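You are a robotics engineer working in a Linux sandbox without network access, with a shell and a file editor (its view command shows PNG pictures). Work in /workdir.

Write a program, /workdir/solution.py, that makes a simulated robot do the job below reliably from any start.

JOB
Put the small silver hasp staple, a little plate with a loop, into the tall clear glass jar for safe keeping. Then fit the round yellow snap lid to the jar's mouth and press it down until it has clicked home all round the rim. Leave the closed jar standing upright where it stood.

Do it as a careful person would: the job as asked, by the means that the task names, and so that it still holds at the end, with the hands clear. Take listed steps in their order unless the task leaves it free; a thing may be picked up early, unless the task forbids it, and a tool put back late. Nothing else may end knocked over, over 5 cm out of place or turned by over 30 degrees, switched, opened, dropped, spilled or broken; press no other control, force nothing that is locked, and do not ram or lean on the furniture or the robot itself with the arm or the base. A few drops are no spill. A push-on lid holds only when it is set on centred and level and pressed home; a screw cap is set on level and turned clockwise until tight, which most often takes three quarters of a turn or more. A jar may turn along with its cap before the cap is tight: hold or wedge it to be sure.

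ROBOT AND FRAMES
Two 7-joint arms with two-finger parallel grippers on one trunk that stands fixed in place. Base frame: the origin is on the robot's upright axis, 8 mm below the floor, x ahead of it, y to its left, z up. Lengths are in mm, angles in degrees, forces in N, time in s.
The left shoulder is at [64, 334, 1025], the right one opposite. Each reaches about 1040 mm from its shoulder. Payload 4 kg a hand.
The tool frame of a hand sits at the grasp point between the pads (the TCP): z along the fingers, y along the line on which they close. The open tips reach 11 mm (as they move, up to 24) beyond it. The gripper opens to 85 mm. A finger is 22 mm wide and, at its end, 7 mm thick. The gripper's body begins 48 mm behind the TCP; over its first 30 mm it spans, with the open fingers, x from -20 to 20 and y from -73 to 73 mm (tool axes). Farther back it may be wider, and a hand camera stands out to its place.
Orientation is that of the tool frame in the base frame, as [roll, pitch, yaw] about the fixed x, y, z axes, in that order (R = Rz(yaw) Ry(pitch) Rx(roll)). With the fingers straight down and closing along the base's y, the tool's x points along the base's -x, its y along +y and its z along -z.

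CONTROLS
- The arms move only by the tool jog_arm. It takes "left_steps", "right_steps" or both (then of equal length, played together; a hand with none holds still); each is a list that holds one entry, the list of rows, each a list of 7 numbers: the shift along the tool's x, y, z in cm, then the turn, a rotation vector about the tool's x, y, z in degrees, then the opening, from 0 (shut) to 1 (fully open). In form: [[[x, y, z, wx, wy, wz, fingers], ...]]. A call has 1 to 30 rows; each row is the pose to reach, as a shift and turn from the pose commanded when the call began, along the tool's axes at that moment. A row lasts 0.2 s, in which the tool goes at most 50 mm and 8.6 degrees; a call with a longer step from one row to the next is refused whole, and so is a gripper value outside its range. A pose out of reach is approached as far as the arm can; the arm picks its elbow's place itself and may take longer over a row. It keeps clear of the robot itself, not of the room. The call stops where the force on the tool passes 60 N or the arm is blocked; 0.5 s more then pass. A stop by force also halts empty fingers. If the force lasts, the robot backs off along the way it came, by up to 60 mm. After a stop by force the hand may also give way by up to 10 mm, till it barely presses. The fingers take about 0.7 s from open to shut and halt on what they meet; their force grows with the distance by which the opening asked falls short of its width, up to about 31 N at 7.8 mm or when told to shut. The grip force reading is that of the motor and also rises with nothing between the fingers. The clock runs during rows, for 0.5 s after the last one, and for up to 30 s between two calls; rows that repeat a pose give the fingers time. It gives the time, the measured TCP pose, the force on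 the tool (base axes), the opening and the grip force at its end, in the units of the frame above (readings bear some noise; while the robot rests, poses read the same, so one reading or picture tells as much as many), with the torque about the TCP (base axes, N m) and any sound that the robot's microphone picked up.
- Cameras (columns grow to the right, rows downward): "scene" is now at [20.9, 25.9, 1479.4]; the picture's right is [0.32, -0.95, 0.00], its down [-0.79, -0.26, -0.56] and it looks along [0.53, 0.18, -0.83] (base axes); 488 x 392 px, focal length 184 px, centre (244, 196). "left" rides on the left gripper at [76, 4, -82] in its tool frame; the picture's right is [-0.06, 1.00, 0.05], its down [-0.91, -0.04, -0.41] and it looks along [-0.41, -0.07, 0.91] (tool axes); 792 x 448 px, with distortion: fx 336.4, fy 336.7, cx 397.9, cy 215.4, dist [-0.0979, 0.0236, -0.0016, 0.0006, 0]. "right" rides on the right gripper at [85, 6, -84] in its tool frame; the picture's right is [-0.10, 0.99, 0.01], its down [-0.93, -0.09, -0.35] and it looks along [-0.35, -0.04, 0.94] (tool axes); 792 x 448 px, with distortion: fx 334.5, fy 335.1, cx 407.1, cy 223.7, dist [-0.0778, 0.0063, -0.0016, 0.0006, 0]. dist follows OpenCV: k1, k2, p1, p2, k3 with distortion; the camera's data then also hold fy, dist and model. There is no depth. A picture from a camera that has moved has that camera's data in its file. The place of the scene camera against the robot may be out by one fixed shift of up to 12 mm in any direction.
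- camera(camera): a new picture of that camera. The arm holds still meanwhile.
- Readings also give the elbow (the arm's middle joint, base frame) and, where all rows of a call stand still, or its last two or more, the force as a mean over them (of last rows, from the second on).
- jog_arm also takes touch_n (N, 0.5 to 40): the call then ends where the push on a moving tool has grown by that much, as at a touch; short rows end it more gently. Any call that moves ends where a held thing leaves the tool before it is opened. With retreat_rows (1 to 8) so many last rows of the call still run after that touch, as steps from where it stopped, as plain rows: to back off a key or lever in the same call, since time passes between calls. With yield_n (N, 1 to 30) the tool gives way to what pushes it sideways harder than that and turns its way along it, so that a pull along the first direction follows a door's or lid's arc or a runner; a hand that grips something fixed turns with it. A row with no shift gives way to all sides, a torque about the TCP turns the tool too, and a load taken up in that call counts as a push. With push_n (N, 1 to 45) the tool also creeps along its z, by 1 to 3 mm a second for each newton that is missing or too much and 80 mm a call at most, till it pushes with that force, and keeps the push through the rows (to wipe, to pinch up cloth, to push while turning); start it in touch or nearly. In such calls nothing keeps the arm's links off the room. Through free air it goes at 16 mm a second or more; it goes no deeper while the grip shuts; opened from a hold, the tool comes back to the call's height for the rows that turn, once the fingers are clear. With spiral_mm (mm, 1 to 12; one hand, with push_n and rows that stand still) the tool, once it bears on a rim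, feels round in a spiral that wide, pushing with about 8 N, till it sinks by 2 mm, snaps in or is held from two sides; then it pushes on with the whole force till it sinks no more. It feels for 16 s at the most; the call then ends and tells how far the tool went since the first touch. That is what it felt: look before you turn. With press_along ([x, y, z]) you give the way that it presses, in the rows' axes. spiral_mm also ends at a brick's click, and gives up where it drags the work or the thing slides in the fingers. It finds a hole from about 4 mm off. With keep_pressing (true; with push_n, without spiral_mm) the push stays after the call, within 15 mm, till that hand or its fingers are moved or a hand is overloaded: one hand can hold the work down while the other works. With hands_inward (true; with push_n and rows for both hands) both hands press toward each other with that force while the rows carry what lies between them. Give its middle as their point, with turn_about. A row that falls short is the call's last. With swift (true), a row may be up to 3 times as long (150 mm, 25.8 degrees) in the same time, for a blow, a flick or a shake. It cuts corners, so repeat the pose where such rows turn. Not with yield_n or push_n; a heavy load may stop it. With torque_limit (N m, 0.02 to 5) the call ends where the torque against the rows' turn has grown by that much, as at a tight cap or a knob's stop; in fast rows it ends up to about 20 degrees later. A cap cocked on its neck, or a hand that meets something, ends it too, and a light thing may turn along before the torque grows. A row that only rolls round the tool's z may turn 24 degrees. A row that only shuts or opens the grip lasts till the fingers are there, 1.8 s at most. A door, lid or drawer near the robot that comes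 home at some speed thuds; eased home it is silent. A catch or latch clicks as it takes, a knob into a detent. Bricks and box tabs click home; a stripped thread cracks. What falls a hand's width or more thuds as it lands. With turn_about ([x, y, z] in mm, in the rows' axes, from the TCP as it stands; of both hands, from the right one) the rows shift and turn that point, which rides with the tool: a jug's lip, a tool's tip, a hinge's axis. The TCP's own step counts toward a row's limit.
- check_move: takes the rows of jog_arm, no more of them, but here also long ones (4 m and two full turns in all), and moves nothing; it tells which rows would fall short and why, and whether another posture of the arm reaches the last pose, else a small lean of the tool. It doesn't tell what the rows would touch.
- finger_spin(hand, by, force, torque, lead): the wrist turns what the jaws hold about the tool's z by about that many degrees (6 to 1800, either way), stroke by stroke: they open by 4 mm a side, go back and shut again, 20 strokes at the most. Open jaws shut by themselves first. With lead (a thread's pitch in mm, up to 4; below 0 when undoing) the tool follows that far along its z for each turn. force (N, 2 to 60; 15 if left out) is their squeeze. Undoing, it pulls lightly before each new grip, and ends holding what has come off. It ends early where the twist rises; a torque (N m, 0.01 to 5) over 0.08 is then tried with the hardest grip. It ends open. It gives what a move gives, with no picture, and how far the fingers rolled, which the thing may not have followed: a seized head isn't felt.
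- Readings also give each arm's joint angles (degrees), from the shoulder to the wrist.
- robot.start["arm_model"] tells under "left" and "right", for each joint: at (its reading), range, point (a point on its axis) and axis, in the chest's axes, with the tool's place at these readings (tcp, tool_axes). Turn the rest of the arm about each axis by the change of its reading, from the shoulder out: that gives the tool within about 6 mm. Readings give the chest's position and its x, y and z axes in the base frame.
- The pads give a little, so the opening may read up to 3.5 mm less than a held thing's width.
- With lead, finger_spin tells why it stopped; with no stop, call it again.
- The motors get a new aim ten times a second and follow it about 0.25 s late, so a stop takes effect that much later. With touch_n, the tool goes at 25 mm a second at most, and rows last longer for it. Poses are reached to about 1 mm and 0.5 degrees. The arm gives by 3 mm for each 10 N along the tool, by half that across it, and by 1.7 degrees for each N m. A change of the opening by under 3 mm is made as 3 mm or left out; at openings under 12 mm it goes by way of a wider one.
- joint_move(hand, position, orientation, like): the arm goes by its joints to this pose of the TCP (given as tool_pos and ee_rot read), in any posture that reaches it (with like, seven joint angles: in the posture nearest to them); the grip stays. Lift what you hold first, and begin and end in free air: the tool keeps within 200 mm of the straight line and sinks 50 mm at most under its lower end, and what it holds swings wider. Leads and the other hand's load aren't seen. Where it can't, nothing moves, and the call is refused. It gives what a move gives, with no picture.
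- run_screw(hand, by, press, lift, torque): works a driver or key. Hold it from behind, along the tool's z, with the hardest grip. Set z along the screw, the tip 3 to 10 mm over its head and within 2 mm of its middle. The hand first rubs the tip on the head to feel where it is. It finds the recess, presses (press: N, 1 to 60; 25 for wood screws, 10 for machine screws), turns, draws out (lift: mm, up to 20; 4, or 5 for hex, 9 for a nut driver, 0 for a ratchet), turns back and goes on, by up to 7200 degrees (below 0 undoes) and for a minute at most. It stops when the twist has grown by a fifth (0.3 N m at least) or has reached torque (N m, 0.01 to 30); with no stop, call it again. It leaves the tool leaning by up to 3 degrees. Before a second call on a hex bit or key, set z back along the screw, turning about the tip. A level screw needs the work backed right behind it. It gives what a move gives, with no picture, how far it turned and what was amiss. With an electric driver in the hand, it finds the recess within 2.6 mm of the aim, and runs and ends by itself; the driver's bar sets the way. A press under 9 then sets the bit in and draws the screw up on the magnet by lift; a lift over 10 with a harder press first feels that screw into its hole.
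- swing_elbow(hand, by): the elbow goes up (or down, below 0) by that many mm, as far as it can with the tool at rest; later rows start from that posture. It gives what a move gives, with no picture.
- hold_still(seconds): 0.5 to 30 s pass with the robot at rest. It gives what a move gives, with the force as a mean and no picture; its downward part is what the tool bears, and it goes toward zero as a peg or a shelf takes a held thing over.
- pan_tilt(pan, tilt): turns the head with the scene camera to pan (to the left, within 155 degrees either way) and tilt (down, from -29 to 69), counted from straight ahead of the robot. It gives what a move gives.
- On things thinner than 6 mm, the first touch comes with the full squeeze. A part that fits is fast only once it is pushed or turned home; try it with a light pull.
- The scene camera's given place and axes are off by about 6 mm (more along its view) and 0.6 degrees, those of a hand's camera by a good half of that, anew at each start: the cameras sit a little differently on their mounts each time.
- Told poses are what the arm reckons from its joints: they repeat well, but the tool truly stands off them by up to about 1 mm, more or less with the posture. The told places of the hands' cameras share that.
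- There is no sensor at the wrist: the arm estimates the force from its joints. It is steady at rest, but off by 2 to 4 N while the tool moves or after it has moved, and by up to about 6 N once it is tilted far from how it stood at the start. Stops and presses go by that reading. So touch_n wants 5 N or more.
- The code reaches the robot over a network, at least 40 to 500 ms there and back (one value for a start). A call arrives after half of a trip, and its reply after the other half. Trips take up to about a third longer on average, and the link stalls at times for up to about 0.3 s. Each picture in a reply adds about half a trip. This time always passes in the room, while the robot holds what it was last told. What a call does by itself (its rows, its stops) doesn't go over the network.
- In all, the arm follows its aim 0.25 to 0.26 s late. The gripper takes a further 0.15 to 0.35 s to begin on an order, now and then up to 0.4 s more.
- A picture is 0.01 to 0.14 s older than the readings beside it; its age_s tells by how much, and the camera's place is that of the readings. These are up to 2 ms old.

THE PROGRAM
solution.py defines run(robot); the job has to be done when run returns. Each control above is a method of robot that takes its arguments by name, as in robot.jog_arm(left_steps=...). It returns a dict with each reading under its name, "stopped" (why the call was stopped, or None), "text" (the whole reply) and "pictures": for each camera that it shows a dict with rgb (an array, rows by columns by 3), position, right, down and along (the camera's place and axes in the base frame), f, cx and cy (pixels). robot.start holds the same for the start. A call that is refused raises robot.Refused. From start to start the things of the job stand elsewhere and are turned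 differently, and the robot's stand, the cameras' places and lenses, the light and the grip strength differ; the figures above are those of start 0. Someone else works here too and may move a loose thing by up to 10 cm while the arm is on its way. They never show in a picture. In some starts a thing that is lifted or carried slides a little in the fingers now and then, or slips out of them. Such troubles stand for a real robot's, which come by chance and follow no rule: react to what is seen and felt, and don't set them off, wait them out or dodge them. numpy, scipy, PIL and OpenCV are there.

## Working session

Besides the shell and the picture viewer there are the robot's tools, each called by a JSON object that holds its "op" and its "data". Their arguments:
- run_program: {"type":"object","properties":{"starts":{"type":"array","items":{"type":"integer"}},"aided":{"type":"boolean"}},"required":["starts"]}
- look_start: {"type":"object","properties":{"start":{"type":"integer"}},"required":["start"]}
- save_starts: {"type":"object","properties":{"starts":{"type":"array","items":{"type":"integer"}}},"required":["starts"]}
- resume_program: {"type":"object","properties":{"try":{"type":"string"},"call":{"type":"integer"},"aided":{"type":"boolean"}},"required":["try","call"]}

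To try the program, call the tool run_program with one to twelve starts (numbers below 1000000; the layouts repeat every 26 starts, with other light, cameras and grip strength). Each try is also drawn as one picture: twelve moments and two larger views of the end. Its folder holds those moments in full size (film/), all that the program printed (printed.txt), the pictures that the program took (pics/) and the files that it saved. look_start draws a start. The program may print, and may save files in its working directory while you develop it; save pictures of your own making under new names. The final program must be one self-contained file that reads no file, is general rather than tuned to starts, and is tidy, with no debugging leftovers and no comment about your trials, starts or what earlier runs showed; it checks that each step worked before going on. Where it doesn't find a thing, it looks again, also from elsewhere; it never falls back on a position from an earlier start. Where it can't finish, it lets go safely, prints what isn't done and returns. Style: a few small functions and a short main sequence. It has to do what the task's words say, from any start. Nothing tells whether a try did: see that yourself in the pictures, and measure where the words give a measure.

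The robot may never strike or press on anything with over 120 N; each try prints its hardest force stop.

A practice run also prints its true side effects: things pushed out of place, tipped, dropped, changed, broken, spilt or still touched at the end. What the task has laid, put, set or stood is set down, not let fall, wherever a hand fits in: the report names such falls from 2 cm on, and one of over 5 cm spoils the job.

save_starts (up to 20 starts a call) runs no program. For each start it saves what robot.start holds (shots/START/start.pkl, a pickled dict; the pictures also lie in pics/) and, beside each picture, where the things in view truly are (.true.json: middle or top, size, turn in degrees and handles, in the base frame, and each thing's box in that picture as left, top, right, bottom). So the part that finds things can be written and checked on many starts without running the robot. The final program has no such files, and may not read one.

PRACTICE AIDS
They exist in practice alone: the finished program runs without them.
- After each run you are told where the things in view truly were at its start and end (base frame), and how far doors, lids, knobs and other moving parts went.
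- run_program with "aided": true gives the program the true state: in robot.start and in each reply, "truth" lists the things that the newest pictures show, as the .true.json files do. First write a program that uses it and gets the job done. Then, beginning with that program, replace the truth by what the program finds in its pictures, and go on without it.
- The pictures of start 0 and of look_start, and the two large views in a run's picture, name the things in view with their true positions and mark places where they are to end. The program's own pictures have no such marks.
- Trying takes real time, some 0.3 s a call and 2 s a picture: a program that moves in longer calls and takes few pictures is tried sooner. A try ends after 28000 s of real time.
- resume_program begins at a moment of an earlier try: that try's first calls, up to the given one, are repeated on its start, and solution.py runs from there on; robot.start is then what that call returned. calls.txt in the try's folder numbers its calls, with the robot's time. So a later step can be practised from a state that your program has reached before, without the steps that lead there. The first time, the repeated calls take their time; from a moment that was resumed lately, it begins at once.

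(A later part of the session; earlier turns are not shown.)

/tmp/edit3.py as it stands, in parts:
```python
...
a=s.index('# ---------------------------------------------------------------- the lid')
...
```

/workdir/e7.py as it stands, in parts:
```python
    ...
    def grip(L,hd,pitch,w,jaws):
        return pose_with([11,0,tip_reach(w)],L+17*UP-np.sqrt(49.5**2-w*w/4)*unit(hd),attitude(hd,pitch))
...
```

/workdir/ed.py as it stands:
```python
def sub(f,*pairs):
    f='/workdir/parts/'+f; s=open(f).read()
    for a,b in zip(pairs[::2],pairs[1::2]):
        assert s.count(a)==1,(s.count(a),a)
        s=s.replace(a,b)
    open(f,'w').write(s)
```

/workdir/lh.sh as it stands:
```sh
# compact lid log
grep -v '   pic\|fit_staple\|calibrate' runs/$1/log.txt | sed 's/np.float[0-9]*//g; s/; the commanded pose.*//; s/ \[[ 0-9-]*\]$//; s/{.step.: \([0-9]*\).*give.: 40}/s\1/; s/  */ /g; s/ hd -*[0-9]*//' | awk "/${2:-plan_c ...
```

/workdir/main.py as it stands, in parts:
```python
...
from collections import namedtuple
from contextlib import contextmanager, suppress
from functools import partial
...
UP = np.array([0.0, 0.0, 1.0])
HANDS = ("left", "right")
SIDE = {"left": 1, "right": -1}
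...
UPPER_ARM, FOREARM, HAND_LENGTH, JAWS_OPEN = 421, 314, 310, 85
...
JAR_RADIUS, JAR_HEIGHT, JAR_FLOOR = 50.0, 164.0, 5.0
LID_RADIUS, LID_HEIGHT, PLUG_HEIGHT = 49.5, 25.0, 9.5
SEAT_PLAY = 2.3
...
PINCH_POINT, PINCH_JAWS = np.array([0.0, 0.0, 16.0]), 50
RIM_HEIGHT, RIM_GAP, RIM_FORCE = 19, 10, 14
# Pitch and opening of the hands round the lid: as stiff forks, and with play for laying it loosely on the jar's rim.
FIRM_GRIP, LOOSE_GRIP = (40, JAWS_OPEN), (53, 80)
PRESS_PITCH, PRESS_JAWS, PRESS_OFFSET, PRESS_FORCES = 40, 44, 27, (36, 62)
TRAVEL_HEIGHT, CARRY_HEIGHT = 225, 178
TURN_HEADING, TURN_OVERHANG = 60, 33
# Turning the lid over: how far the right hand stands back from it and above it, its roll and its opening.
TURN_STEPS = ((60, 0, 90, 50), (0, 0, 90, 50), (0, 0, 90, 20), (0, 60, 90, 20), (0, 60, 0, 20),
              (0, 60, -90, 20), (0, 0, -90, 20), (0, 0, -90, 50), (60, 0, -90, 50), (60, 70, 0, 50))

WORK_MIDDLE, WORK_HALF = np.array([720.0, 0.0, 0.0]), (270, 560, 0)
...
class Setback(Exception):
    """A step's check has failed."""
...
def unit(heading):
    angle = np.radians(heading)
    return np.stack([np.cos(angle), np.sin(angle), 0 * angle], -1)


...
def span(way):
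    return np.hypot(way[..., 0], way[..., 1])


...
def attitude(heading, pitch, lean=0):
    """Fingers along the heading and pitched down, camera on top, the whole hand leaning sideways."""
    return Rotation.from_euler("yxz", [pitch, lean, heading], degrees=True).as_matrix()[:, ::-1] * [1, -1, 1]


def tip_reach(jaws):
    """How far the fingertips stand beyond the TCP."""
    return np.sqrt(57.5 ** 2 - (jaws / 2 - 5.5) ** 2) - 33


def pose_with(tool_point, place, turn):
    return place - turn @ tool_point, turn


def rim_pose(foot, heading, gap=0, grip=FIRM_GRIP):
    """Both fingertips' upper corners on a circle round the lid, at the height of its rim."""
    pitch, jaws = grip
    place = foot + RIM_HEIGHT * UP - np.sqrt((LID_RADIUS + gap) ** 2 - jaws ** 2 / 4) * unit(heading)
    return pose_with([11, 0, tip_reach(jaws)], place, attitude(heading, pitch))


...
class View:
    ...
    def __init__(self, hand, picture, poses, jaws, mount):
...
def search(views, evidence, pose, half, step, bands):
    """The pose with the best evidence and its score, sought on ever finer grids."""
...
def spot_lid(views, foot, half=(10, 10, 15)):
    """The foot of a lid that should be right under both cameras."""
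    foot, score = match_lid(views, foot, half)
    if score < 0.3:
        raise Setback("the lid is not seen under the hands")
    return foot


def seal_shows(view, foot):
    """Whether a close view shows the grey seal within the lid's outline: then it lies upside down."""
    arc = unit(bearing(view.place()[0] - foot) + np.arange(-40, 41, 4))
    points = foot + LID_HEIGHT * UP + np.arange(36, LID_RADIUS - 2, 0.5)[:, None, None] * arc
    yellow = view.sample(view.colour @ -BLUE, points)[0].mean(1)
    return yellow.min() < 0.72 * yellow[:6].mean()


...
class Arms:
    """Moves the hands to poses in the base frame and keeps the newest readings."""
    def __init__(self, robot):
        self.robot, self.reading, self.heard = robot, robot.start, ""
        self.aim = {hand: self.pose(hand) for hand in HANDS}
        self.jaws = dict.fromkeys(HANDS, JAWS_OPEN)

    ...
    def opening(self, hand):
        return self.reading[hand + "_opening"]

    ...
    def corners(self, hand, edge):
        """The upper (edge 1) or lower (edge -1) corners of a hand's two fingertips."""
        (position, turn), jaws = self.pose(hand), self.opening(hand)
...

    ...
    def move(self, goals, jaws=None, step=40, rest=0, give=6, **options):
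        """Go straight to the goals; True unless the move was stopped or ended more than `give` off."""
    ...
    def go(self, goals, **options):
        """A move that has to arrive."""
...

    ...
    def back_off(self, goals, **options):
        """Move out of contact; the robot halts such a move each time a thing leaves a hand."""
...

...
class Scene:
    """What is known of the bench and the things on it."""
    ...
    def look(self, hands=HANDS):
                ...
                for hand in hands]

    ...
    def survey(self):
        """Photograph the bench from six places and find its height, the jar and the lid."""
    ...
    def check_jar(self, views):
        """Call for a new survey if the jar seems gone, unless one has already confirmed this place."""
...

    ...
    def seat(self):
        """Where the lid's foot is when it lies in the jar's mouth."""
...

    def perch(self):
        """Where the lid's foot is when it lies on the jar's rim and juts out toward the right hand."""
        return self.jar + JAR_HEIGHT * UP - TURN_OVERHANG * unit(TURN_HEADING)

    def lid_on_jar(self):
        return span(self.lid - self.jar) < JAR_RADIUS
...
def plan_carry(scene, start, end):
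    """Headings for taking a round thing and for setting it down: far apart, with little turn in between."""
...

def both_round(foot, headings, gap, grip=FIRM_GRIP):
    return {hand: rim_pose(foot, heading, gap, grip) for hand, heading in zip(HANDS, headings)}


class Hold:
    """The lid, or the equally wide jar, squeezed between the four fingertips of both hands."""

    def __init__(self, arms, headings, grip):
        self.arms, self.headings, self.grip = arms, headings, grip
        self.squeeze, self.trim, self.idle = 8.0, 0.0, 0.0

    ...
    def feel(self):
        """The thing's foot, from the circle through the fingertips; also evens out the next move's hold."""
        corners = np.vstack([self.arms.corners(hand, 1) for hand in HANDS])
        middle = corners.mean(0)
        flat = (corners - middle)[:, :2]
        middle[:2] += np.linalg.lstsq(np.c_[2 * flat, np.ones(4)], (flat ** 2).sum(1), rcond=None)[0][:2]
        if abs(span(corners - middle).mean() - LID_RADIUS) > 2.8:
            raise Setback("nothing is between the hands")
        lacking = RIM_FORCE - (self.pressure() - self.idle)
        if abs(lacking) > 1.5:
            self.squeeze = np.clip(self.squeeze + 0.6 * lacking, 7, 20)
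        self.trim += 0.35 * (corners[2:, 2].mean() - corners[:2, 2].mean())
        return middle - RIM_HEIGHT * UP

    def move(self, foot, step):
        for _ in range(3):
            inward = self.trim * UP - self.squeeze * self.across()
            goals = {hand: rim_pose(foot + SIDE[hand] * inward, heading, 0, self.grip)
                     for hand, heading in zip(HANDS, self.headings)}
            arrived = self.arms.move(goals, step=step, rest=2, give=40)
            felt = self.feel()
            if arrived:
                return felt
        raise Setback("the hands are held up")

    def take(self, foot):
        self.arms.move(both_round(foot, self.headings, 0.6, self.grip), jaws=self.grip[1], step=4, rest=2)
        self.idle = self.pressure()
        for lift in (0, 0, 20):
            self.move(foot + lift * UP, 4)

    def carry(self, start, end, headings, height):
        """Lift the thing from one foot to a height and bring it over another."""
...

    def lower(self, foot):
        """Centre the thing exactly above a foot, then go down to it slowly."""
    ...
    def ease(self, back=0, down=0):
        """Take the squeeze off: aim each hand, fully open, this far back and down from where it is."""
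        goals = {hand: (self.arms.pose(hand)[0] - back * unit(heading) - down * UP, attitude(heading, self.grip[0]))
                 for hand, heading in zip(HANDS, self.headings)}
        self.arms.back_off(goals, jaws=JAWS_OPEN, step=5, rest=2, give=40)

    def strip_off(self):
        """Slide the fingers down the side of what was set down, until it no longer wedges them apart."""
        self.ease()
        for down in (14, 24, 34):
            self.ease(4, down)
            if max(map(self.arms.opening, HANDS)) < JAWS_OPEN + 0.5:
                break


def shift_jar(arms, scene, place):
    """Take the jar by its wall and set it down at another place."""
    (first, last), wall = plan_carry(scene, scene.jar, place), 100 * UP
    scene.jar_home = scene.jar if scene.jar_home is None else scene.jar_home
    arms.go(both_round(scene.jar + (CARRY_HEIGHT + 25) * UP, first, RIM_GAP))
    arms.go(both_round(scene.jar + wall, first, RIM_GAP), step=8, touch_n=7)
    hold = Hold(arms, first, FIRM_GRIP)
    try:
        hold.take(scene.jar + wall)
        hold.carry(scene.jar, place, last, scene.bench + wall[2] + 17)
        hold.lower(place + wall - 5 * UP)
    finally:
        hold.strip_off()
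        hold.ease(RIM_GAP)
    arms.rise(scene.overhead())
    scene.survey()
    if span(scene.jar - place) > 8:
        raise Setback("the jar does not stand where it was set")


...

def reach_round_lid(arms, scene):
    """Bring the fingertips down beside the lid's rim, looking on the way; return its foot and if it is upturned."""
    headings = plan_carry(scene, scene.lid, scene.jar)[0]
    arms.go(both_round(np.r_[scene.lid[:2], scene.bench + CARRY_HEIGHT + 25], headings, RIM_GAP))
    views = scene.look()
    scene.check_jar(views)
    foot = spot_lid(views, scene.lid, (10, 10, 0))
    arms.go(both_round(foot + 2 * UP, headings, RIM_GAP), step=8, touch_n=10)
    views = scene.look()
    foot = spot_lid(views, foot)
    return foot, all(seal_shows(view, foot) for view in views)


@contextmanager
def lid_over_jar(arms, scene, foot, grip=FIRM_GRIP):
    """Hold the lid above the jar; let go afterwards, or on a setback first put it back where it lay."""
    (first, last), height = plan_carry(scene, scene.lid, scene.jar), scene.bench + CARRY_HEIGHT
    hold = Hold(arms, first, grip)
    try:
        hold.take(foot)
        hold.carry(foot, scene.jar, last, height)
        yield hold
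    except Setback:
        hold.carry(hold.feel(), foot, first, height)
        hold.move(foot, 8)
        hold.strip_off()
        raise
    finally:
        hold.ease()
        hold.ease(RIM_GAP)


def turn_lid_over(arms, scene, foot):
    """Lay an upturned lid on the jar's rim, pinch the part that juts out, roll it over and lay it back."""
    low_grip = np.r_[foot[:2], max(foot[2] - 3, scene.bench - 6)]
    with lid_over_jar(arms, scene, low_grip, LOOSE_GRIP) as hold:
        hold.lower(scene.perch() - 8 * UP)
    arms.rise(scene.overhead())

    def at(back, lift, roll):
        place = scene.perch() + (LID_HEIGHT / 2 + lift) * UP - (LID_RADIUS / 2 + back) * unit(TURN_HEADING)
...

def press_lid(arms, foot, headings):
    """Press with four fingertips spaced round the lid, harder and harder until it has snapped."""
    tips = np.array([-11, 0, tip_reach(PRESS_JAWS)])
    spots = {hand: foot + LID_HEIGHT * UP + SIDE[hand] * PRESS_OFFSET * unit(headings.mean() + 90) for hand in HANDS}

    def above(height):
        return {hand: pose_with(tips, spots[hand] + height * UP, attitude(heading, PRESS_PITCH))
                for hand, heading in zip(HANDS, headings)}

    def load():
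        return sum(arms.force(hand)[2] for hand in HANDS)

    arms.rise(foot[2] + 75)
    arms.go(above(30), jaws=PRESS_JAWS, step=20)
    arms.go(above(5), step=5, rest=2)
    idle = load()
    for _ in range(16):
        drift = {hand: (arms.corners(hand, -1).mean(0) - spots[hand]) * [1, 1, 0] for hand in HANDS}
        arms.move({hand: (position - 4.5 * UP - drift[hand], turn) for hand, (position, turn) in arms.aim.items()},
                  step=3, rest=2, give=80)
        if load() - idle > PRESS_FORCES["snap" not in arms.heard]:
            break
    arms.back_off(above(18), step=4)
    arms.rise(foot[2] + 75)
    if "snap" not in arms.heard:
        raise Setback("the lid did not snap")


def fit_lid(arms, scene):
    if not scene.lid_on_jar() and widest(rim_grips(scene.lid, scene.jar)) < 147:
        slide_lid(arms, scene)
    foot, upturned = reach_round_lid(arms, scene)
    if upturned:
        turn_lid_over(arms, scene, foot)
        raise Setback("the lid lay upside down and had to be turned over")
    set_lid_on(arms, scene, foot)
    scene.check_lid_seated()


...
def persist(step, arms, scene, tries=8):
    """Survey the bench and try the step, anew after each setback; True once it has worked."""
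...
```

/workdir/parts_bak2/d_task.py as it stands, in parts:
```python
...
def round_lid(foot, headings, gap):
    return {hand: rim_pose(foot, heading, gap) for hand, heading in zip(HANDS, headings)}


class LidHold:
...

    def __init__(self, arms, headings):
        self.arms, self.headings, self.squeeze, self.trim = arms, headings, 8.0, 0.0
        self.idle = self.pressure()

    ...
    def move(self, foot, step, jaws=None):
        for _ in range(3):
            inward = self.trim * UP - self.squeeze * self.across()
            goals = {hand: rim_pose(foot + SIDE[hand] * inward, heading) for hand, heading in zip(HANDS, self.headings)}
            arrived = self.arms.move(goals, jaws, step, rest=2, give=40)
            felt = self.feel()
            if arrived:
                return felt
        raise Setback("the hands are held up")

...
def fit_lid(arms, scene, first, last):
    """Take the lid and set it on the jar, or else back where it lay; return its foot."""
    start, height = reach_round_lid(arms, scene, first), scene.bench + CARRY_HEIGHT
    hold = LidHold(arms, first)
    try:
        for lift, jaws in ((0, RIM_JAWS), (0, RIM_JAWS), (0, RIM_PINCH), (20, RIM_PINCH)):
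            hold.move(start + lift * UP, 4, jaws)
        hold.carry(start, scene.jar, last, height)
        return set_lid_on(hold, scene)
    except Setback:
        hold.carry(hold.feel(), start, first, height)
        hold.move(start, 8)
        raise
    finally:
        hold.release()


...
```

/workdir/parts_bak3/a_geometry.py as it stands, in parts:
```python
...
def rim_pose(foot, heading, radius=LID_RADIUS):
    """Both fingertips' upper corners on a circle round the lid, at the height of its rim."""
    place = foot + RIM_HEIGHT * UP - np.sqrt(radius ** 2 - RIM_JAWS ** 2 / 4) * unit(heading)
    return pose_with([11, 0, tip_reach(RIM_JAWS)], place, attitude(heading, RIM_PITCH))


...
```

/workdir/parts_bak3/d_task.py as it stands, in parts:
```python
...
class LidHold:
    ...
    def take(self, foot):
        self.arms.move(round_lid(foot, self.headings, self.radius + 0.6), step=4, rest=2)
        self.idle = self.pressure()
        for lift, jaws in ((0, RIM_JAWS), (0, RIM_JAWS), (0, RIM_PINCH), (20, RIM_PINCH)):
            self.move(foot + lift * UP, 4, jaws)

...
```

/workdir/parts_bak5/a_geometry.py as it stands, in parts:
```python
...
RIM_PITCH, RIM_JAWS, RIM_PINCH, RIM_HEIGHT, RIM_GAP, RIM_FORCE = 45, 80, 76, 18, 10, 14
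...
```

```bash
cd /workdir && ls -d parts_bak*; for b in parts_bak4 parts_bak5; do echo $b; grep -h 'RIM_HEIGHT.*=\|low_grip' $b/*.py | head -4; done; sh lh.sh 040_start25 'plan_carry lid_over_jar.turn' 12;  sh lh.sh 038_start25 'plan_carry lid_over_jar.turn' 12; echo; grep -c 'left the tool' runs/04[789]*/log.txt | tr '\n' ' '; grep -h 'left the tool' runs/04[789]*/log.txt | cut -c1-70
```

```text
parts_bak1
parts_bak2
parts_bak3
parts_bak4
parts_bak5
parts_bak6
parts_bak7
parts_bak4
RIM_PITCH, RIM_JAWS, RIM_PINCH, RIM_HEIGHT, RIM_GAP, RIM_FORCE = 45, 80, 76, 18, 10, 14
parts_bak5
RIM_PITCH, RIM_JAWS, RIM_PINCH, RIM_HEIGHT, RIM_GAP, RIM_FORCE = 45, 80, 76, 18, 10, 14
    low_grip = np.r_[foot[:2], max(foot[2] - 2, scene.bench - 5)]
    with lid_over_jar(arms, scene, low_grip, TURN_PITCH) as hold:

 plan_carry lid_over_jar/turn_lid_over (array([-48, 111]), array([-54, 105]))
470.3 take/lid_over_jar {'step': 4, 'rest': 2} True  | err [ 0.3 -0.2 0.8] F [-0.3, -0.9, 2.6] op 80.0 | err [-0.3 -0.4 0.9] F [-2.7, 0.5, 2.0] op 80.0
472.0 move/take/lid_over_jar (80, 4) True  | err [-2.7 3.5 0.7] F [-6.6, 7.2, 5.3] op 81.3 | err [ 2.8 -5.2 1. ] F [2.9, -4.6, 0.3] op 80.6 felt [ 625.72 -226.38 776.76] squeeze 11.2 pressure 8.7 idle -1.2 trim 0.0
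473.2 move/take/lid_over_jar (80, 4) True  | err [-3.1 4.6 0.4] F [-10.0, 11.2, 6.7] op 81.9 | err [ 4.9 -8.7 0.9] F [5.2, -8.4, -0.2] op 81.3 felt [ 626.68 -227.56 776.76] squeeze 11.2 pressure 13.6 idle -1.2 trim 0.1
475.4 move/take/lid_over_jar (76, 4) True  | err [-3.2 4.1 0.7] F [-10.0, 10.9, 7.0] op 81.6 | err [ 5.2 -9.8 1.3] F [6.0, -8.7, -0.2] op 80.3 felt [ 626.47 -228.19 776.93] squeeze 11.2 pressure 13.8 idle -1.2 trim 0.1
478.1 move/take/lid_over_jar (76, 4) True  | err [-2.8 4.4 -4.3] F [-6.6, 8.4, -0.9] op 85.1 | err [ 4. -8.2 -0.3] F [4.4, -5.8, -1.6] op 78.7 felt [ 624.6 -225.07 793.91] squeeze 13.5 pressure 10.2 idle -1.2 trim 0.7
482.1 move/carry/lid_over_jar (None, 15) True  | err [-5.2 5.6 -8.3] F [-13.7, 11.5, -5.3] op 81.9 | err [ 5.8 -11.7 2.2] F [8.1, -11.3, -0.1] op 78.4 felt [ 625.27 -227.68 967.55] squeeze 11.9 pressure 16.6 idle -1.2 trim 3.5
484.1 move/carry/lid_over_jar (None, 15) True  | err [-4.4 4.8 -9.2] F [-12.1, 9.1, -5.8] op 81.6 | err [ 4.7 -10.5 3.2] F [8.5, -10.5, 4.9] op 78.4 felt [ 656.17 -165.33 967.54] squeeze 11.9 pressure 14.8 idle -1.2 trim 5.1
485.9 move/carry/lid_over_jar (None, 15) False stopped in row 6 (left hand): the held thing left the tool | err [-0.1 -0.8 -0.5] F [-0.4, -0.9, -0.7] op 74.2 | err [-0.6 -0.4 0.2] F [-3.4, 1.3, 0.2] op 74.2
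487.1 back_off/release {'jaws': 85, 'step': 7, 'rest': 2} True  | err [-0.3 -0.2 0. ] F [0.1, -0.8, -0.7] op 85.1 | err [ 0.1 0. -0.1] F [-3.3, 2.0, 0.2] op 85.1
488.6 back_off/release {'jaws': 85, 'step': 7, 'rest': 2} True  | err [-0.2 0. 0.4] F [-0.4, -1.4, -0.6] op 85.1 | err [ 0.2 0.1 -0.7] F [-3.4, 3.7, 0.4] op 85.1

 plan_carry lid_over_jar/turn_lid_over (array([-48, 111]), array([-54, 105]))
471.9 take/lid_over_jar {'step': 4, 'rest': 2} True  | err [ 0.5 -0. 0.6] F [-0.9, -0.3, 2.3] op 80.0 | err [ 0.4 -0.3 0.8] F [-2.5, 0.2, -0.3] op 80.0
473.5 move/take/lid_over_jar (80, 4) True  | err [-2.5 2.9 0.5] F [-7.8, 8.0, 5.9] op 81.3 | err [ 3.4 -5.7 0.8] F [5.0, -4.3, 0.3] op 80.6 felt [ 626.45 -227.26 776.72] squeeze 10.9 pressure 9.2 idle -0.6 trim 0.0
474.7 move/take/lid_over_jar (80, 4) True  | err [-3.2 4.5 0.3] F [-9.8, 10.6, 5.4] op 81.6 | err [ 5. -8.1 0.8] F [4.6, -7.1, -0.2] op 81.3 felt [ 627.08 -227.84 776.68] squeeze 12.1 pressure 11.9 idle -0.6 trim 0.1
476.5 move/take/lid_over_jar (76, 4) True  | err [-3.8 5. 0.4] F [-11.8, 13.1, 7.8] op 81.6 | err [ 5.6 -9.9 1.4] F [6.4, -10.5, 0.1] op 81.3 felt [ 626.99 -228.48 777.04] squeeze 12.1 pressure 15.4 idle -0.6 trim 0.3
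478.7 move/take/lid_over_jar (76, 4) True  | err [-4. 4.2 -3.7] F [-8.5, 9.5, -0.3] op 81.6 | err [ 5.3 -10.8 -1.3] F [7.2, -8.8, -4.4] op 80.6 felt [ 626.53 -229.04 793.47] squeeze 12.1 pressure 12.5 idle -0.6 trim 0.8
482.2 move/carry/lid_over_jar (None, 15) True  | err [-3.5 4.4 -5.6] F [-9.9, 11.5, -3.7] op 83.5 | err [ 4.5 -10.8 -0.1] F [7.4, -11.0, 0.7] op 79.4 felt [ 625.65 -227.52 968.17] squeeze 12.1 pressure 14.7 idle -0.6 trim 1.8
484.2 move/carry/lid_over_jar (None, 15) True  | err [-2.3 5.2 -6.1] F [-9.4, 9.0, -2.4] op 83.5 | err [ 5.3 -10.6 0.5] F [4.7, -12.1, 0.8] op 79.4 felt [ 657.34 -164.86 968.22] squeeze 12.1 pressure 13.3 idle -0.6 trim 2.4
486.3 move/carry/lid_over_jar (None, 15) True  | err [-2.3 5.5 -5.2] F [-9.4, 9.1, -3.1] op 83.2 | err [ 4.7 -10.8 1.2] F [4.5, -9.6, 2.1] op 78.7 felt [ 687.56 -102.47 968.88] squeeze 13.3 pressure 12.1 idle -0.6 trim 2.5
489.6 move/lower/turn_lid_over (None, 5) True  | err [-2.6 4.7 -2.3] F [-9.0, 12.4, 0.9] op 80.6 | err [ 6.1 -12.9 -1.4] F [5.2, -11.6, -0.4] op 81.6 felt [ 672.86 -134.95 958.12] squeeze 13.3 pressure 14.5 idle -0.6 trim 1.2
491.1 move/lower/turn_lid_over (None, 5) True  | err [-2.1 5. -1.3] F [-9.0, 10.6, 1.2] op 80.6 | err [ 6. -12.9 -2.9] F [7.9, -12.2, -3.5] op 81.6 felt [ 671.21 -129.93 959.57] squeeze 13.3 pressure 14.6 idle -0.6 trim -0.1

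runs/047_start1003/log.txt:0 runs/047_start4102/log.txt:2 runs/047_start61/log.txt:0 runs/047_start71/log.txt:0 runs/048_start31/log.txt:0 runs/048_start4102/log.txt:1 runs/048_start42/log.txt:0 runs/048_start44/log.txt:0 runs/048_start62/log.txt:0 runs/048_start74/log.txt:1 runs/049_start105/log.txt:0 runs/049_start111/log.txt:2 runs/049_start115/log.txt:0 runs/049_start116/log.txt:2 runs/049_start117/log.txt:1 runs/049_start127/log.txt:0 runs/049_start129/log.txt:0 78.4 back_off/rise {'step': 20} False stopped in row 5 (left hand): th
161.2 back_off/rise {'step': 20} False stopped in row 11 (left hand): 
79.8 back_off/rise {'step': 20} False stopped in row 7 (left hand): th
88.3 lower_into_jar/stow_staple {'step': 20} False stopped in row 5 (l
170.2 back_off/rise {'step': 20} False stopped in row 4 (right hand): 
258.7 back_off/rise {'step': 20} False stopped in row 5 (right hand): 
84.8 back_off/rise {'step': 20} False stopped in row 6 (left hand): th
245.8 lower_into_jar/stow_staple {'step': 20} False stopped in row 8 (
81.0 back_off/rise {'step': 20} False stopped in row 4 (left hand): th
```

```bash
cd /workdir && ls shots | sort -n | tr '\n' ' '; ls shots/0 shots/0/pics; python3 - <<'E'
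import json,glob
f=sorted(glob.glob('shots/0/pics/*.true.json'))[-1]
t=json.load(open(f)); print(type(t), [x for x in (t if isinstance(t,list) else t['things']) if x['name'] in ('lid','hasp staple')])
E
```

```text
0 1 2 3 4 5 6 7 8 9 10 11 12 13 14 15 16 17 18 19 20 21 22 23 24 25 26 27 28 29 30 31 shots/0:
pics
start.pkl

shots/0/pics:
000_left.json
000_left.png
000_left.true.json
000_right.json
000_right.png
000_right.true.json
000_scene.json
000_scene.png
000_scene.true.json
<class 'dict'> [{'name': 'hasp staple', 'centre': [734.0, 145.0, 798.0], 'size': [30.0, 22.0, 22.0], 'yaw': 78.0, 'tilt': 0, 'foot_top_z': [788.0, 809.0]}]
```

{"op": "save_starts", "data": {"starts": [200,201,202,203,204,205,206,207,208,209,210,211,212,213,214,215,216,217,218,219]}}

```text
shots/200: start.pkl, pics/000_scene.true.json, pics/000_right.true.json, pics/000_left.true.json
shots/201: start.pkl, pics/000_scene.true.json, pics/000_right.true.json, pics/000_left.true.json
shots/202: start.pkl, pics/000_scene.true.json, pics/000_right.true.json, pics/000_left.true.json
shots/203: start.pkl, pics/000_scene.true.json, pics/000_right.true.json, pics/000_left.true.json
shots/204: start.pkl, pics/000_scene.true.json, pics/000_right.true.json, pics/000_left.true.json
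shots/205: start.pkl, pics/000_scene.true.json, pics/000_right.true.json, pics/000_left.true.json
shots/206: start.pkl, pics/000_scene.true.json, pics/000_right.true.json, pics/000_left.true.json
shots/207: start.pkl, pics/000_scene.true.json, pics/000_right.true.json, pics/000_left.true.json
shots/208: start.pkl, pics/000_scene.true.json, pics/000_right.true.json, pics/000_left.true.json
shots/209: start.pkl, pics/000_scene.true.json, pics/000_right.true.json, pics/000_left.true.json
shots/210: start.pkl, pics/000_scene.true.json, pics/000_right.true.json, pics/000_left.true.json
shots/211: start.pkl, pics/000_scene.true.json, pics/000_right.true.json, pics/000_left.true.json
shots/212: start.pkl, pics/000_scene.true.json, pics/000_right.true.json, pics/000_left.true.json
shots/213: start.pkl, pics/000_scene.true.json, pics/000_right.true.json, pics/000_left.true.json
shots/214: start.pkl, pics/000_scene.true.json, pics/000_right.true.json, pics/000_left.true.json
shots/215: start.pkl, pics/000_scene.true.json, pics/000_right.true.json, pics/000_left.true.json
shots/216: start.pkl, pics/000_scene.true.json, pics/000_right.true.json, pics/000_left.true.json
shots/217: start.pkl, pics/000_scene.true.json, pics/000_right.true.json, pics/000_left.true.json
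shots/218: start.pkl, pics/000_scene.true.json, pics/000_right.true.json, pics/000_left.true.json
shots/219: start.pkl, pics/000_scene.true.json, pics/000_right.true.json, pics/000_left.true.json
```

{"op": "save_starts", "data": {"starts": [220,221,222,223,224,225,226,227,228,229,230,231,232,233,234,235,236,237,238,239]}}

```text
shots/220: start.pkl, pics/000_scene.true.json, pics/000_right.true.json, pics/000_left.true.json
shots/221: start.pkl, pics/000_scene.true.json, pics/000_right.true.json, pics/000_left.true.json
shots/222: start.pkl, pics/000_scene.true.json, pics/000_right.true.json, pics/000_left.true.json
shots/223: start.pkl, pics/000_scene.true.json, pics/000_right.true.json, pics/000_left.true.json
shots/224: start.pkl, pics/000_scene.true.json, pics/000_right.true.json, pics/000_left.true.json
shots/225: start.pkl, pics/000_scene.true.json, pics/000_right.true.json, pics/000_left.true.json
shots/226: start.pkl, pics/000_scene.true.json, pics/000_right.true.json, pics/000_left.true.json
shots/227: start.pkl, pics/000_scene.true.json, pics/000_right.true.json, pics/000_left.true.json
shots/228: start.pkl, pics/000_scene.true.json, pics/000_right.true.json, pics/000_left.true.json
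shots/229: start.pkl, pics/000_scene.true.json, pics/000_right.true.json, pics/000_left.true.json
shots/230: start.pkl, pics/000_scene.true.json, pics/000_right.true.json, pics/000_left.true.json
shots/231: start.pkl, pics/000_scene.true.json, pics/000_right.true.json, pics/000_left.true.json
shots/232: start.pkl, pics/000_scene.true.json, pics/000_right.true.json, pics/000_left.true.json
shots/233: start.pkl, pics/000_scene.true.json, pics/000_right.true.json, pics/000_left.true.json
shots/234: start.pkl, pics/000_scene.true.json, pics/000_right.true.json, pics/000_left.true.json
shots/235: start.pkl, pics/000_scene.true.json, pics/000_right.true.json, pics/000_left.true.json
shots/236: start.pkl, pics/000_scene.true.json, pics/000_right.true.json, pics/000_left.true.json
shots/237: start.pkl, pics/000_scene.true.json, pics/000_right.true.json, pics/000_left.true.json
shots/238: start.pkl, pics/000_scene.true.json, pics/000_right.true.json, pics/000_left.true.json
shots/239: start.pkl, pics/000_scene.true.json, pics/000_right.true.json, pics/000_left.true.json
```

{"op": "save_starts", "data": {"starts": [900240,900241,900242,900243,900244,900245,900246,900247,900248,900249,900250,900251,900252,900253,900254,900255,900256,900257,900258,900259]}}

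```text
shots/900240: start.pkl, pics/000_scene.true.json, pics/000_right.true.json, pics/000_left.true.json
shots/900241: start.pkl, pics/000_scene.true.json, pics/000_right.true.json, pics/000_left.true.json
shots/900242: start.pkl, pics/000_scene.true.json, pics/000_right.true.json, pics/000_left.true.json
shots/900243: start.pkl, pics/000_scene.true.json, pics/000_right.true.json, pics/000_left.true.json
shots/900244: start.pkl, pics/000_scene.true.json, pics/000_right.true.json, pics/000_left.true.json
shots/900245: start.pkl, pics/000_scene.true.json, pics/000_right.true.json, pics/000_left.true.json
shots/900246: start.pkl, pics/000_scene.true.json, pics/000_right.true.json, pics/000_left.true.json
shots/900247: start.pkl, pics/000_scene.true.json, pics/000_right.true.json, pics/000_left.true.json
shots/900248: start.pkl, pics/000_scene.true.json, pics/000_right.true.json, pics/000_left.true.json
shots/900249: start.pkl, pics/000_scene.true.json, pics/000_right.true.json, pics/000_left.true.json
shots/900250: start.pkl, pics/000_scene.true.json, pics/000_right.true.json, pics/000_left.true.json
shots/900251: start.pkl, pics/000_scene.true.json, pics/000_right.true.json, pics/000_left.true.json
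shots/900252: start.pkl, pics/000_scene.true.json, pics/000_right.true.json, pics/000_left.true.json
shots/900253: start.pkl, pics/000_scene.true.json, pics/000_right.true.json, pics/000_left.true.json
shots/900254: start.pkl, pics/000_scene.true.json, pics/000_right.true.json, pics/000_left.true.json
shots/900255: start.pkl, pics/000_scene.true.json, pics/000_right.true.json, pics/000_left.true.json
shots/900256: start.pkl, pics/000_scene.true.json, pics/000_right.true.json, pics/000_left.true.json
shots/900257: start.pkl, pics/000_scene.true.json, pics/000_right.true.json, pics/000_left.true.json
shots/900258: start.pkl, pics/000_scene.true.json, pics/000_right.true.json, pics/000_left.true.json
shots/900259: start.pkl, pics/000_scene.true.json, pics/000_right.true.json, pics/000_left.true.json
```

```bash
cd /workdir && python3 - <<'E'
import json,glob,collections,os
C=collections.Counter(); S=collections.Counter(); P=collections.defaultdict(set)
for d in glob.glob('shots/*'):
    got={}
    for f in glob.glob(d+'/pics/*.true.json'):
        for x in json.load(open(f))['things']:
            if x['name'] in ('lid','hasp staple','glass storage jar'): got[x['name']]=x
    for n,x in got.items(): C[n,x['tilt']]+=1; S[n,tuple(x['size'])]+=1; P[int(os.path.basename(d))%26,n].add(tuple(x['centre'][:2]))
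print(C); print(S)
import numpy as np
print(max(np.ptp(np.array(list(v)),axis=0).max() for v in P.values()))
E
```

```text
Counter({('glass storage jar', 0): 92, ('hasp staple', 0): 90, ('lid', 0): 9})
Counter({('glass storage jar', (100.0, 100.0, 164.0)): 92, ('hasp staple', (30.0, 22.0, 22.0)): 90, ('lid', (100.0, 100.0, 25.0)): 9})
1.0
```

```bash
cd /workdir && cat > t62.py <<'E'
import glob,re,os,pickle,numpy as np,cv2
L={}
for f in sorted(glob.glob('runs/*/log.txt')):
    n=int(re.search(r'start(\d+)',f)[1])%26
    m=re.search(r'search lid_evidence \S*survey\S* \[([^\]]*)\]',open(f).read())
    if m and n not in L: L[n]=np.array(m[1].split(),float)
print(len(L))
T=[]
for d in sorted(glob.glob('shots/*'),key=lambda d:int(d[6:])):
    n=int(d[6:])%26
    if n not in L: continue
    p=pickle.load(open(d+'/start.pkl','rb'))['pictures']['scene']
    w=L[n]+[0,0,12]-p['position']; z=w@p['along']; u=p['cx']+p['f']*(w@p['right'])/z; v=p['cy']+p['f']*(w@p['down'])/z
    T.append(cv2.resize(cv2.getRectSubPix(p['rgb'],(32,32),(u,v)),(80,80),interpolation=cv2.INTER_CUBIC))
while len(T)%14: T.append(T[0]*0)
cv2.imwrite('tmp/a.png',np.vstack([np.hstack(T[i:i+14]) for i in range(0,len(T),14)])[...,::-1])
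E
python3 t62.py
```

```text
26
```

View /workdir/tmp/a.png

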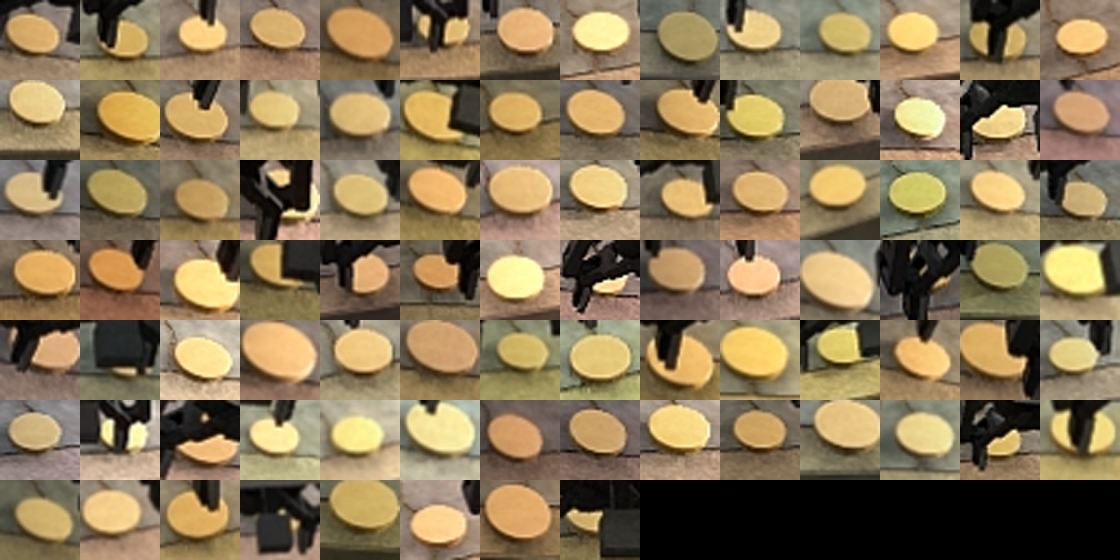

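```bash
cd /workdir && for r in 047_start61 047_start71 048_start31 048_start42 049_start105 053_start129; do echo; echo $r; sh lh.sh $r 'move.lower.set_lid_on' 14 | grep ease | sed "s/{.*}//; s/back_off.//" ; done; sh lh.sh 043_start61 'move.lower.set_lid_on' 14 | tail -8 | cut -c1-200; grep -n 'reach_round_lid/fit_lid {}' runs/048_start42/log.txt; grep -n jog runs/048_start42/calls.txt | sed -n 14,22p
```

```text
047_start61
192.2 release  True  | err [0.1 1. 0.6] F [1.1, 2.9, 1.3] op 85.1 | err [-0.2 -0.3 0.3] F [-2.3, 0.7, -0.5] op 86.5
193.9 release  True  | err [-0.3 -0.6 -0.6] F [-0.8, 2.1, 1.3] op 84.7 | err [0. 0.8 0.3] F [-1.2, 1.6, -0.2] op 85.1
195.2 release  True  | err [0.1 0.2 0.2] F [-0.8, 2.2, 1.3] op 84.7 | err [ 0. -0.1 0.1] F [-1.2, 1.6, -0.2] op 85.1
196.9 release  True  | err [-0.3 -0. -0.1] F [0.4, 0.3, 0.6] op 84.7 | err [-0.3 0.2 -0.2] F [0.7, 1.2, 0.3] op 85.1

047_start71
187.1 release  True  | err [0.9 0.8 0. ] F [2.7, 0.4, -0.3] op 86.0 | err [ 0. -0.2 0.2] F [-2.6, -2.2, 0.7] op 85.7
188.7 release  True  | err [ 0.3 -0.6 -0.1] F [0.3, -1.5, -0.6] op 85.3 | err [0.1 0.1 0.6] F [-1.0, 1.1, 0.9] op 85.3
189.9 release  True  | err [0.1 0.5 0.3] F [0.3, -1.5, -0.6] op 85.3 | err [0. 0. 0.] F [-1.0, 1.2, 0.9] op 85.3
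191.5 release  True  | err [ 0.2 -0.1 0. ] F [3.7, -0.1, -1.5] op 85.3 | err [-0.1 -0.2 0.3] F [-0.2, 0.3, 0.8] op 85.3

048_start31
187.7 ease  True  | err [0.1 1. 0.6] F [2.4, 2.7, -1.5] op 85.1 | err [ 0. -0.8 0.2] F [-5.0, -2.3, 0.5] op 86.5
189.3 ease  True  | err [ 0. -0.6 -0.1] F [-0.5, 0.3, -3.2] op 85.1 | err [-0.2 0.3 0.2] F [-1.7, -0.1, 0.4] op 85.1
190.4 ease  True  | err [0. 0.1 0.2] F [-0.4, 0.5, -3.1] op 85.1 | err [0. 0. 0.2] F [-1.7, -0.1, 0.5] op 85.1
192.0 ease  True  | err [-0.2 -0.1 -0.3] F [0.0, -0.4, -3.1] op 85.1 | err [ 0.4 0. -0.1] F [-1.8, -0.5, 0.0] op 85.1

048_start42
216.9 ease  True  | err [0.1 0.9 0.2] F [2.9, -0.1, -0.4] op 86.1 | err [-0.1 -0.5 0.4] F [1.6, 0.3, -1.4] op 85.8
218.9 ease  True  | err [-0.5 -0.3 0.1] F [2.4, -1.6, 0.4] op 84.7 | err [ 0.3 0.5 -0.1] F [2.3, 1.5, -1.0] op 85.0
220.4 ease  True  | err [0.1 0.1 0.2] F [2.4, -1.7, 0.3] op 84.7 | err [0. 0. 0.2] F [2.3, 1.5, -1.0] op 85.0
222.4 ease  True  | err [-0.6 -0.2 -0.2] F [4.7, -1.7, -1.8] op 84.7 | err [-0.1 0.8 0.5] F [4.0, -0.5, 0.8] op 85.0

049_start105
197.3 ease  True  | err [-0.2 0.3 0. ] F [-3.1, -1.2, -0.4] op 86.4 | err [ 0.2 -0.9 0. ] F [2.3, -2.4, 0.1] op 85.1
199.1 ease  True  | err [ 0. -0.6 0.5] F [-0.6, -2.1, -2.2] op 85.1 | err [-0.4 -0.3 -0.5] F [1.9, 0.2, -1.9] op 85.1
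200.4 ease  True  | err [ 0.1 0. -0.3] F [-0.6, -2.2, -1.5] op 85.1 | err [0. 0. 0.3] F [1.8, 0.1, -1.8] op 85.1
202.1 ease  True  | err [ 0. -0.3 0.1] F [0.1, -1.2, -0.1] op 85.1 | err [-0.1 0.1 0.1] F [0.8, -0.1, -1.1] op 85.1

053_start129
582.0 ease  True  | err [-0.3 -0.3 0.2] F [-0.3, 3.8, 3.0] op 85.6 | err [ 0.2 -1.2 -0.1] F [2.9, 0.9, 5.6] op 86.4
583.9 ease  True  | err [ 0. -0.3 0.4] F [-0.4, 1.5, 2.1] op 85.1 | err [0.1 0.1 0.6] F [-0.5, 2.0, 4.3] op 85.1
585.3 ease  True  | err [0. 0. 0.2] F [-0.3, 1.5, 2.2] op 85.1 | err [-0.1 0.1 0.3] F [0.5, 1.9, 4.4] op 85.1
587.0 ease  True  | err [ 0.3 -0.4 0.6] F [-0.4, -0.2, -1.1] op 85.1 | err [ 0.1 -0.2 -0.3] F [-0.6, 2.4, 5.0] op 85.1
99:176.8 reach_round_lid/fit_lid {} True  
33:33 111.9 s jog_arm
34:34 113.8 s jog_arm
35:35 116.0 s jog_arm
38:38 131.9 s jog_arm
43:43 149.6 s jog_arm
48:48 168.9 s jog_arm
51:51 176.8 s jog_arm
54:54 187.0 s jog_arm
57:57 190.4 s jog_arm
```

```bash
cd /workdir && python3 - <<'E'
from ed import sub
sub('a_geometry.py','''RIM_HEIGHT, RIM_GAP, RIM_FORCE = 19, 10, 14
# Pitch and opening of the hands round the lid: as stiff forks, and with play for laying it loosely on the jar's rim.
FIRM_GRIP, LOOSE_GRIP = (40, JAWS_OPEN), (53, 80)
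''','''RIM_PITCH, RIM_HEIGHT, RIM_GAP, RIM_FORCE = 40, 19, 10, 14
''','''TURN_HEADING, TURN_OVERHANG = 60, 33
# Turning the lid over: how far the right hand stands back from it and above it, its roll and its opening.
TURN_STEPS = ((60, 0, 90, 50), (0, 0, 90, 50), (0, 0, 90, 20), (0, 60, 90, 20), (0, 60, 0, 20),
              (0, 60, -90, 20), (0, 0, -90, 20), (0, 0, -90, 50), (60, 0, -90, 50), (60, 70, 0, 50))
''','','contextmanager, suppress','suppress',
'''gap=0, grip=FIRM_GRIP):
    """Both fingertips' upper corners on a circle round the lid, at the height of its rim."""
    pitch, jaws = grip
    place = foot + RIM_HEIGHT * UP - np.sqrt((LID_RADIUS + gap) ** 2 - jaws ** 2 / 4) * unit(heading)
    return pose_with([11, 0, tip_reach(jaws)], place, attitude(heading, pitch))''',
'''gap=0):
    """Both open fingertips' upper corners on a circle round the lid, at the height of its rim."""
    place = foot + RIM_HEIGHT * UP - np.sqrt((LID_RADIUS + gap) ** 2 - JAWS_OPEN ** 2 / 4) * unit(heading)
    return pose_with([11, 0, tip_reach(JAWS_OPEN)], place, attitude(heading, RIM_PITCH))''')
sub('c_robot.py','''    def perch(self):
        """Where the lid's foot is when it lies on the jar's rim and juts out toward the right hand."""
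        return self.jar + JAR_HEIGHT * UP - TURN_OVERHANG * unit(TURN_HEADING)

''','')
s=open('parts/d_task.py').read()
a=s.index('def reach_round_lid'); b=s.index('def press_lid')
s=s[:a]+'''def reach_round_lid(arms, scene):
    """Bring the fingertips down beside the lid's rim, looking on the way; return its foot."""
    headings = plan_carry(scene, scene.lid, scene.jar)[0]
    arms.go(both_round(np.r_[scene.lid[:2], scene.bench + CARRY_HEIGHT + 25], headings, RIM_GAP))
    views = scene.look()
    scene.check_jar(views)
    foot = spot_lid(views, scene.lid, (10, 10, 0))
    arms.go(both_round(foot + 2 * UP, headings, RIM_GAP), step=8, touch_n=10)
    views = scene.look()
    foot = spot_lid(views, foot)
    if all(seal_shows(view, foot) for view in views):
        raise Setback("the lid lies upside down")
    return np.r_[foot[:2], max(foot[2], scene.bench)]


def sink_lid(hold, scene):
    """Lower the lid into the jar's mouth; where it rides on the rim, try again close by."""
    slid = 0
    for aside in (0, *3.5 * unit(np.arange(0, 360, 60)), 0):
        felt = hold.lower(scene.seat() + aside - (7 + slid) * UP)
        seen = spot_lid(scene.look(), felt)
        slid, proud = seen[2] - felt[2], seen[2] - scene.seat()[2]
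        if proud < SEAT_PLAY:
            break
    if not -4.5 < proud < 7:
        raise Setback("the lid does not sink into the jar's mouth")


def set_lid_on(arms, scene, foot):
    """Carry the lid onto the jar; on a setback, lay it back where it was."""
    (first, last), height = plan_carry(scene, scene.lid, scene.jar), scene.bench + CARRY_HEIGHT
    hold = Hold(arms, first)
    try:
        hold.take(foot)
        hold.carry(foot, scene.jar, last, height)
        sink_lid(hold, scene)
    except Setback:
        hold.carry(hold.feel(), foot, first, height)
        hold.move(foot, 8)
        raise
    finally:
        hold.let_go(scene.bench)


'''+s[b:]
open('parts/d_task.py','w').write(s)
sub('d_task.py','''gap, grip=FIRM_GRIP):
    return {hand: rim_pose(foot, heading, gap, grip)''','''gap):
    return {hand: rim_pose(foot, heading, gap)''',
'''    def __init__(self, arms, headings, grip):
        self.arms, self.headings, self.grip = arms, headings, grip
''','''    def __init__(self, arms, headings):
        self.arms, self.headings, self.holding = arms, headings, False
''',
'''        if abs(span(corners - middle).mean() - LID_RADIUS) > 2.8:
''','''        self.holding = abs(span(corners - middle).mean() - LID_RADIUS) < 2.8
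        if not self.holding:
''',
'''            goals = {hand: rim_pose(foot + SIDE[hand] * inward, heading, 0, self.grip)
                     for hand, heading in zip(HANDS, self.headings)}
''','''            goals = {hand: rim_pose(foot + SIDE[hand] * inward, heading) for hand, heading in zip(HANDS, self.headings)}
''',
'0.6, self.grip), jaws=self.grip[1], step=4','0.6), step=4',
'''aim each hand, fully open, this far''','aim each hand this far',
'attitude(heading, self.grip[0]))','attitude(heading, RIM_PITCH))',
'back_off(goals, jaws=JAWS_OPEN, step=5','back_off(goals, step=5',
'''    def strip_off(self):
        """Slide the fingers down the side of what was set down, until it no longer wedges them apart."""
        self.ease()
        for down in (14, 24, 34):
            self.ease(4, down)
            if max(map(self.arms.opening, HANDS)) < JAWS_OPEN + 0.5:
                break
''','''    def let_go(self, bench):
        """Slide the fingers down the thing's side until it no longer wedges them apart, then draw them back."""
        self.ease()
        for down in (14, 24, 34):
            if self.holding:
                room = min(self.arms.corners(hand, -1)[:, 2].min() for hand in HANDS) - bench
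                self.ease(4, min(down, room + 3))
                self.holding = max(map(self.arms.opening, HANDS)) > JAWS_OPEN + 0.45
        self.ease(RIM_GAP)
''','Hold(arms, first, FIRM_GRIP)','Hold(arms, first)',
'''        hold.strip_off()
        hold.ease(RIM_GAP)
''','''        hold.let_go(scene.bench)
''',
'''    foot, upturned = reach_round_lid(arms, scene)
    if upturned:
        turn_lid_over(arms, scene, foot)
        raise Setback("the lid lay upside down and had to be turned over")
    set_lid_on(arms, scene, foot)
''','''    set_lid_on(arms, scene, reach_round_lid(arms, scene))
''')
E
cat > e14.py <<'E'
_n=[0]; _sl=sink_lid
def sink_lid(hold,scene):
    _n[0]+=1
    if _n[0]<4: raise Setback('test of laying back')
    _sl(hold,scene)
def _run(robot):
    arms = Arms(robot); scene = Scene(arms)
    scene.survey()
    scene.bench, scene.bench_error = scene.bench + 1.5, 0.4
    print(persist(close_jar, arms, scene, 5))
E
sh mk.sh parts/z_dev.py e14.py; awk 'length>120' main.py; grep -n 'grip\b' main.py | cut -c1-100
```

```text
436:        self.bench = self.middle = self.jar = self.jar_home = self.lid = self.staple_grip = None
559:    pairs = product(*([grip for grip in grips if np.ptp(grip) == width] for grips in ends))
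733:    scene.staple_grip, scene.tried = arms.aim[hand], scene.tried[:-1]
760:        position, turn = scene.staple_grip
```

{"op": "resume_program", "data": {"try": "048_start42", "call": 35, "aided": true}}

```text
start 42: the program ran to its end; ended at 644 s after 176 calls; force stops 0; side effects: none; picture: runs/058_start42/film.png
truly, at the start (base frame, mm): hasp staple middle [744.0, 329.0, 791.0], turned -129.0 degrees; glass storage jar middle [778.0, 100.0, 863.0], turned -119.0 degrees
truly, at the end (base frame, mm): glass storage jar middle [777.0, 100.0, 863.0], turned -119.0 degrees; lid middle [777.0, 100.0, 948.0], turned -94.0 degrees; punched disc middle [793.0, 273.0, 781.0], turned -6.0 degrees; old punched disc middle [805.0, 299.0, 781.0], turned -118.0 degrees; old punched disc middle [809.0, 311.0, 781.0], turned -21.0 degrees; punched disc middle [797.0, 325.0, 781.0], turned 125.0 degrees; old punched disc middle [825.0, 341.0, 781.0], turned -152.0 degrees; old punched disc middle [855.0, 336.0, 781.0], turned -69.0 degrees; old punched disc middle [838.0, 350.0, 781.0], turned -68.0 degrees; old punched disc middle [858.0, 347.0, 781.0], turned -68.0 degrees; old punched disc middle [829.0, 360.0, 781.0], turned -20.0 degrees; old punched disc middle [777.0, 367.0, 781.0], turned 14.0 degrees; punched disc middle [851.0, 356.0, 781.0], turned -8.0 degrees; punched disc middle [817.0, 370.0, 781.0], turned -74.0 degrees; old punched disc middle [850.0, 367.0, 781.0], turned -51.0 degrees; punched disc middle [834.0, 372.0, 781.0], turned -13.0 degrees
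truly, parts that move: hinge leaf turns from 0 (shut) to -180 (open) degrees: 0 at the start, 0 to 0 on the way, 0 at the end; hinge leaf turns from 0 (shut) to -180 (open) degrees: 0 at the start, 0 to 0 on the way, 0 at the end; hinge leaf turns from 0 (shut) to -180 (open) degrees: -58.3 at the start, -58.3 to -58.3 on the way, -58.3 at the end; hinge leaf turns from 0 (shut) to -180 (open) degrees: 0 at the start, 0 to 0 on the way, 0 at the end; hinge leaf turns from 0 (shut) to -180 (open) degrees: -53.9 at the start, -53.9 to -53.9 on the way, -53.9 at the end; left drawer slides from 0 (shut) to 330 (open) mm: 0 at the start, 0 to 0 on the way, 0 at the end; hinge leaf turns from 0 (shut) to -180 (open) degrees: 0 at the start, 0 to 0 on the way, 0 at the end; hinge leaf turns from 0 (shut) to -180 (open) degrees: -86.9 at the start, -86.9 to -86.9 on the way, -86.9 at the end
close_jar: test of laying back
close_jar: test of laying back
close_jar: test of laying back
True
```

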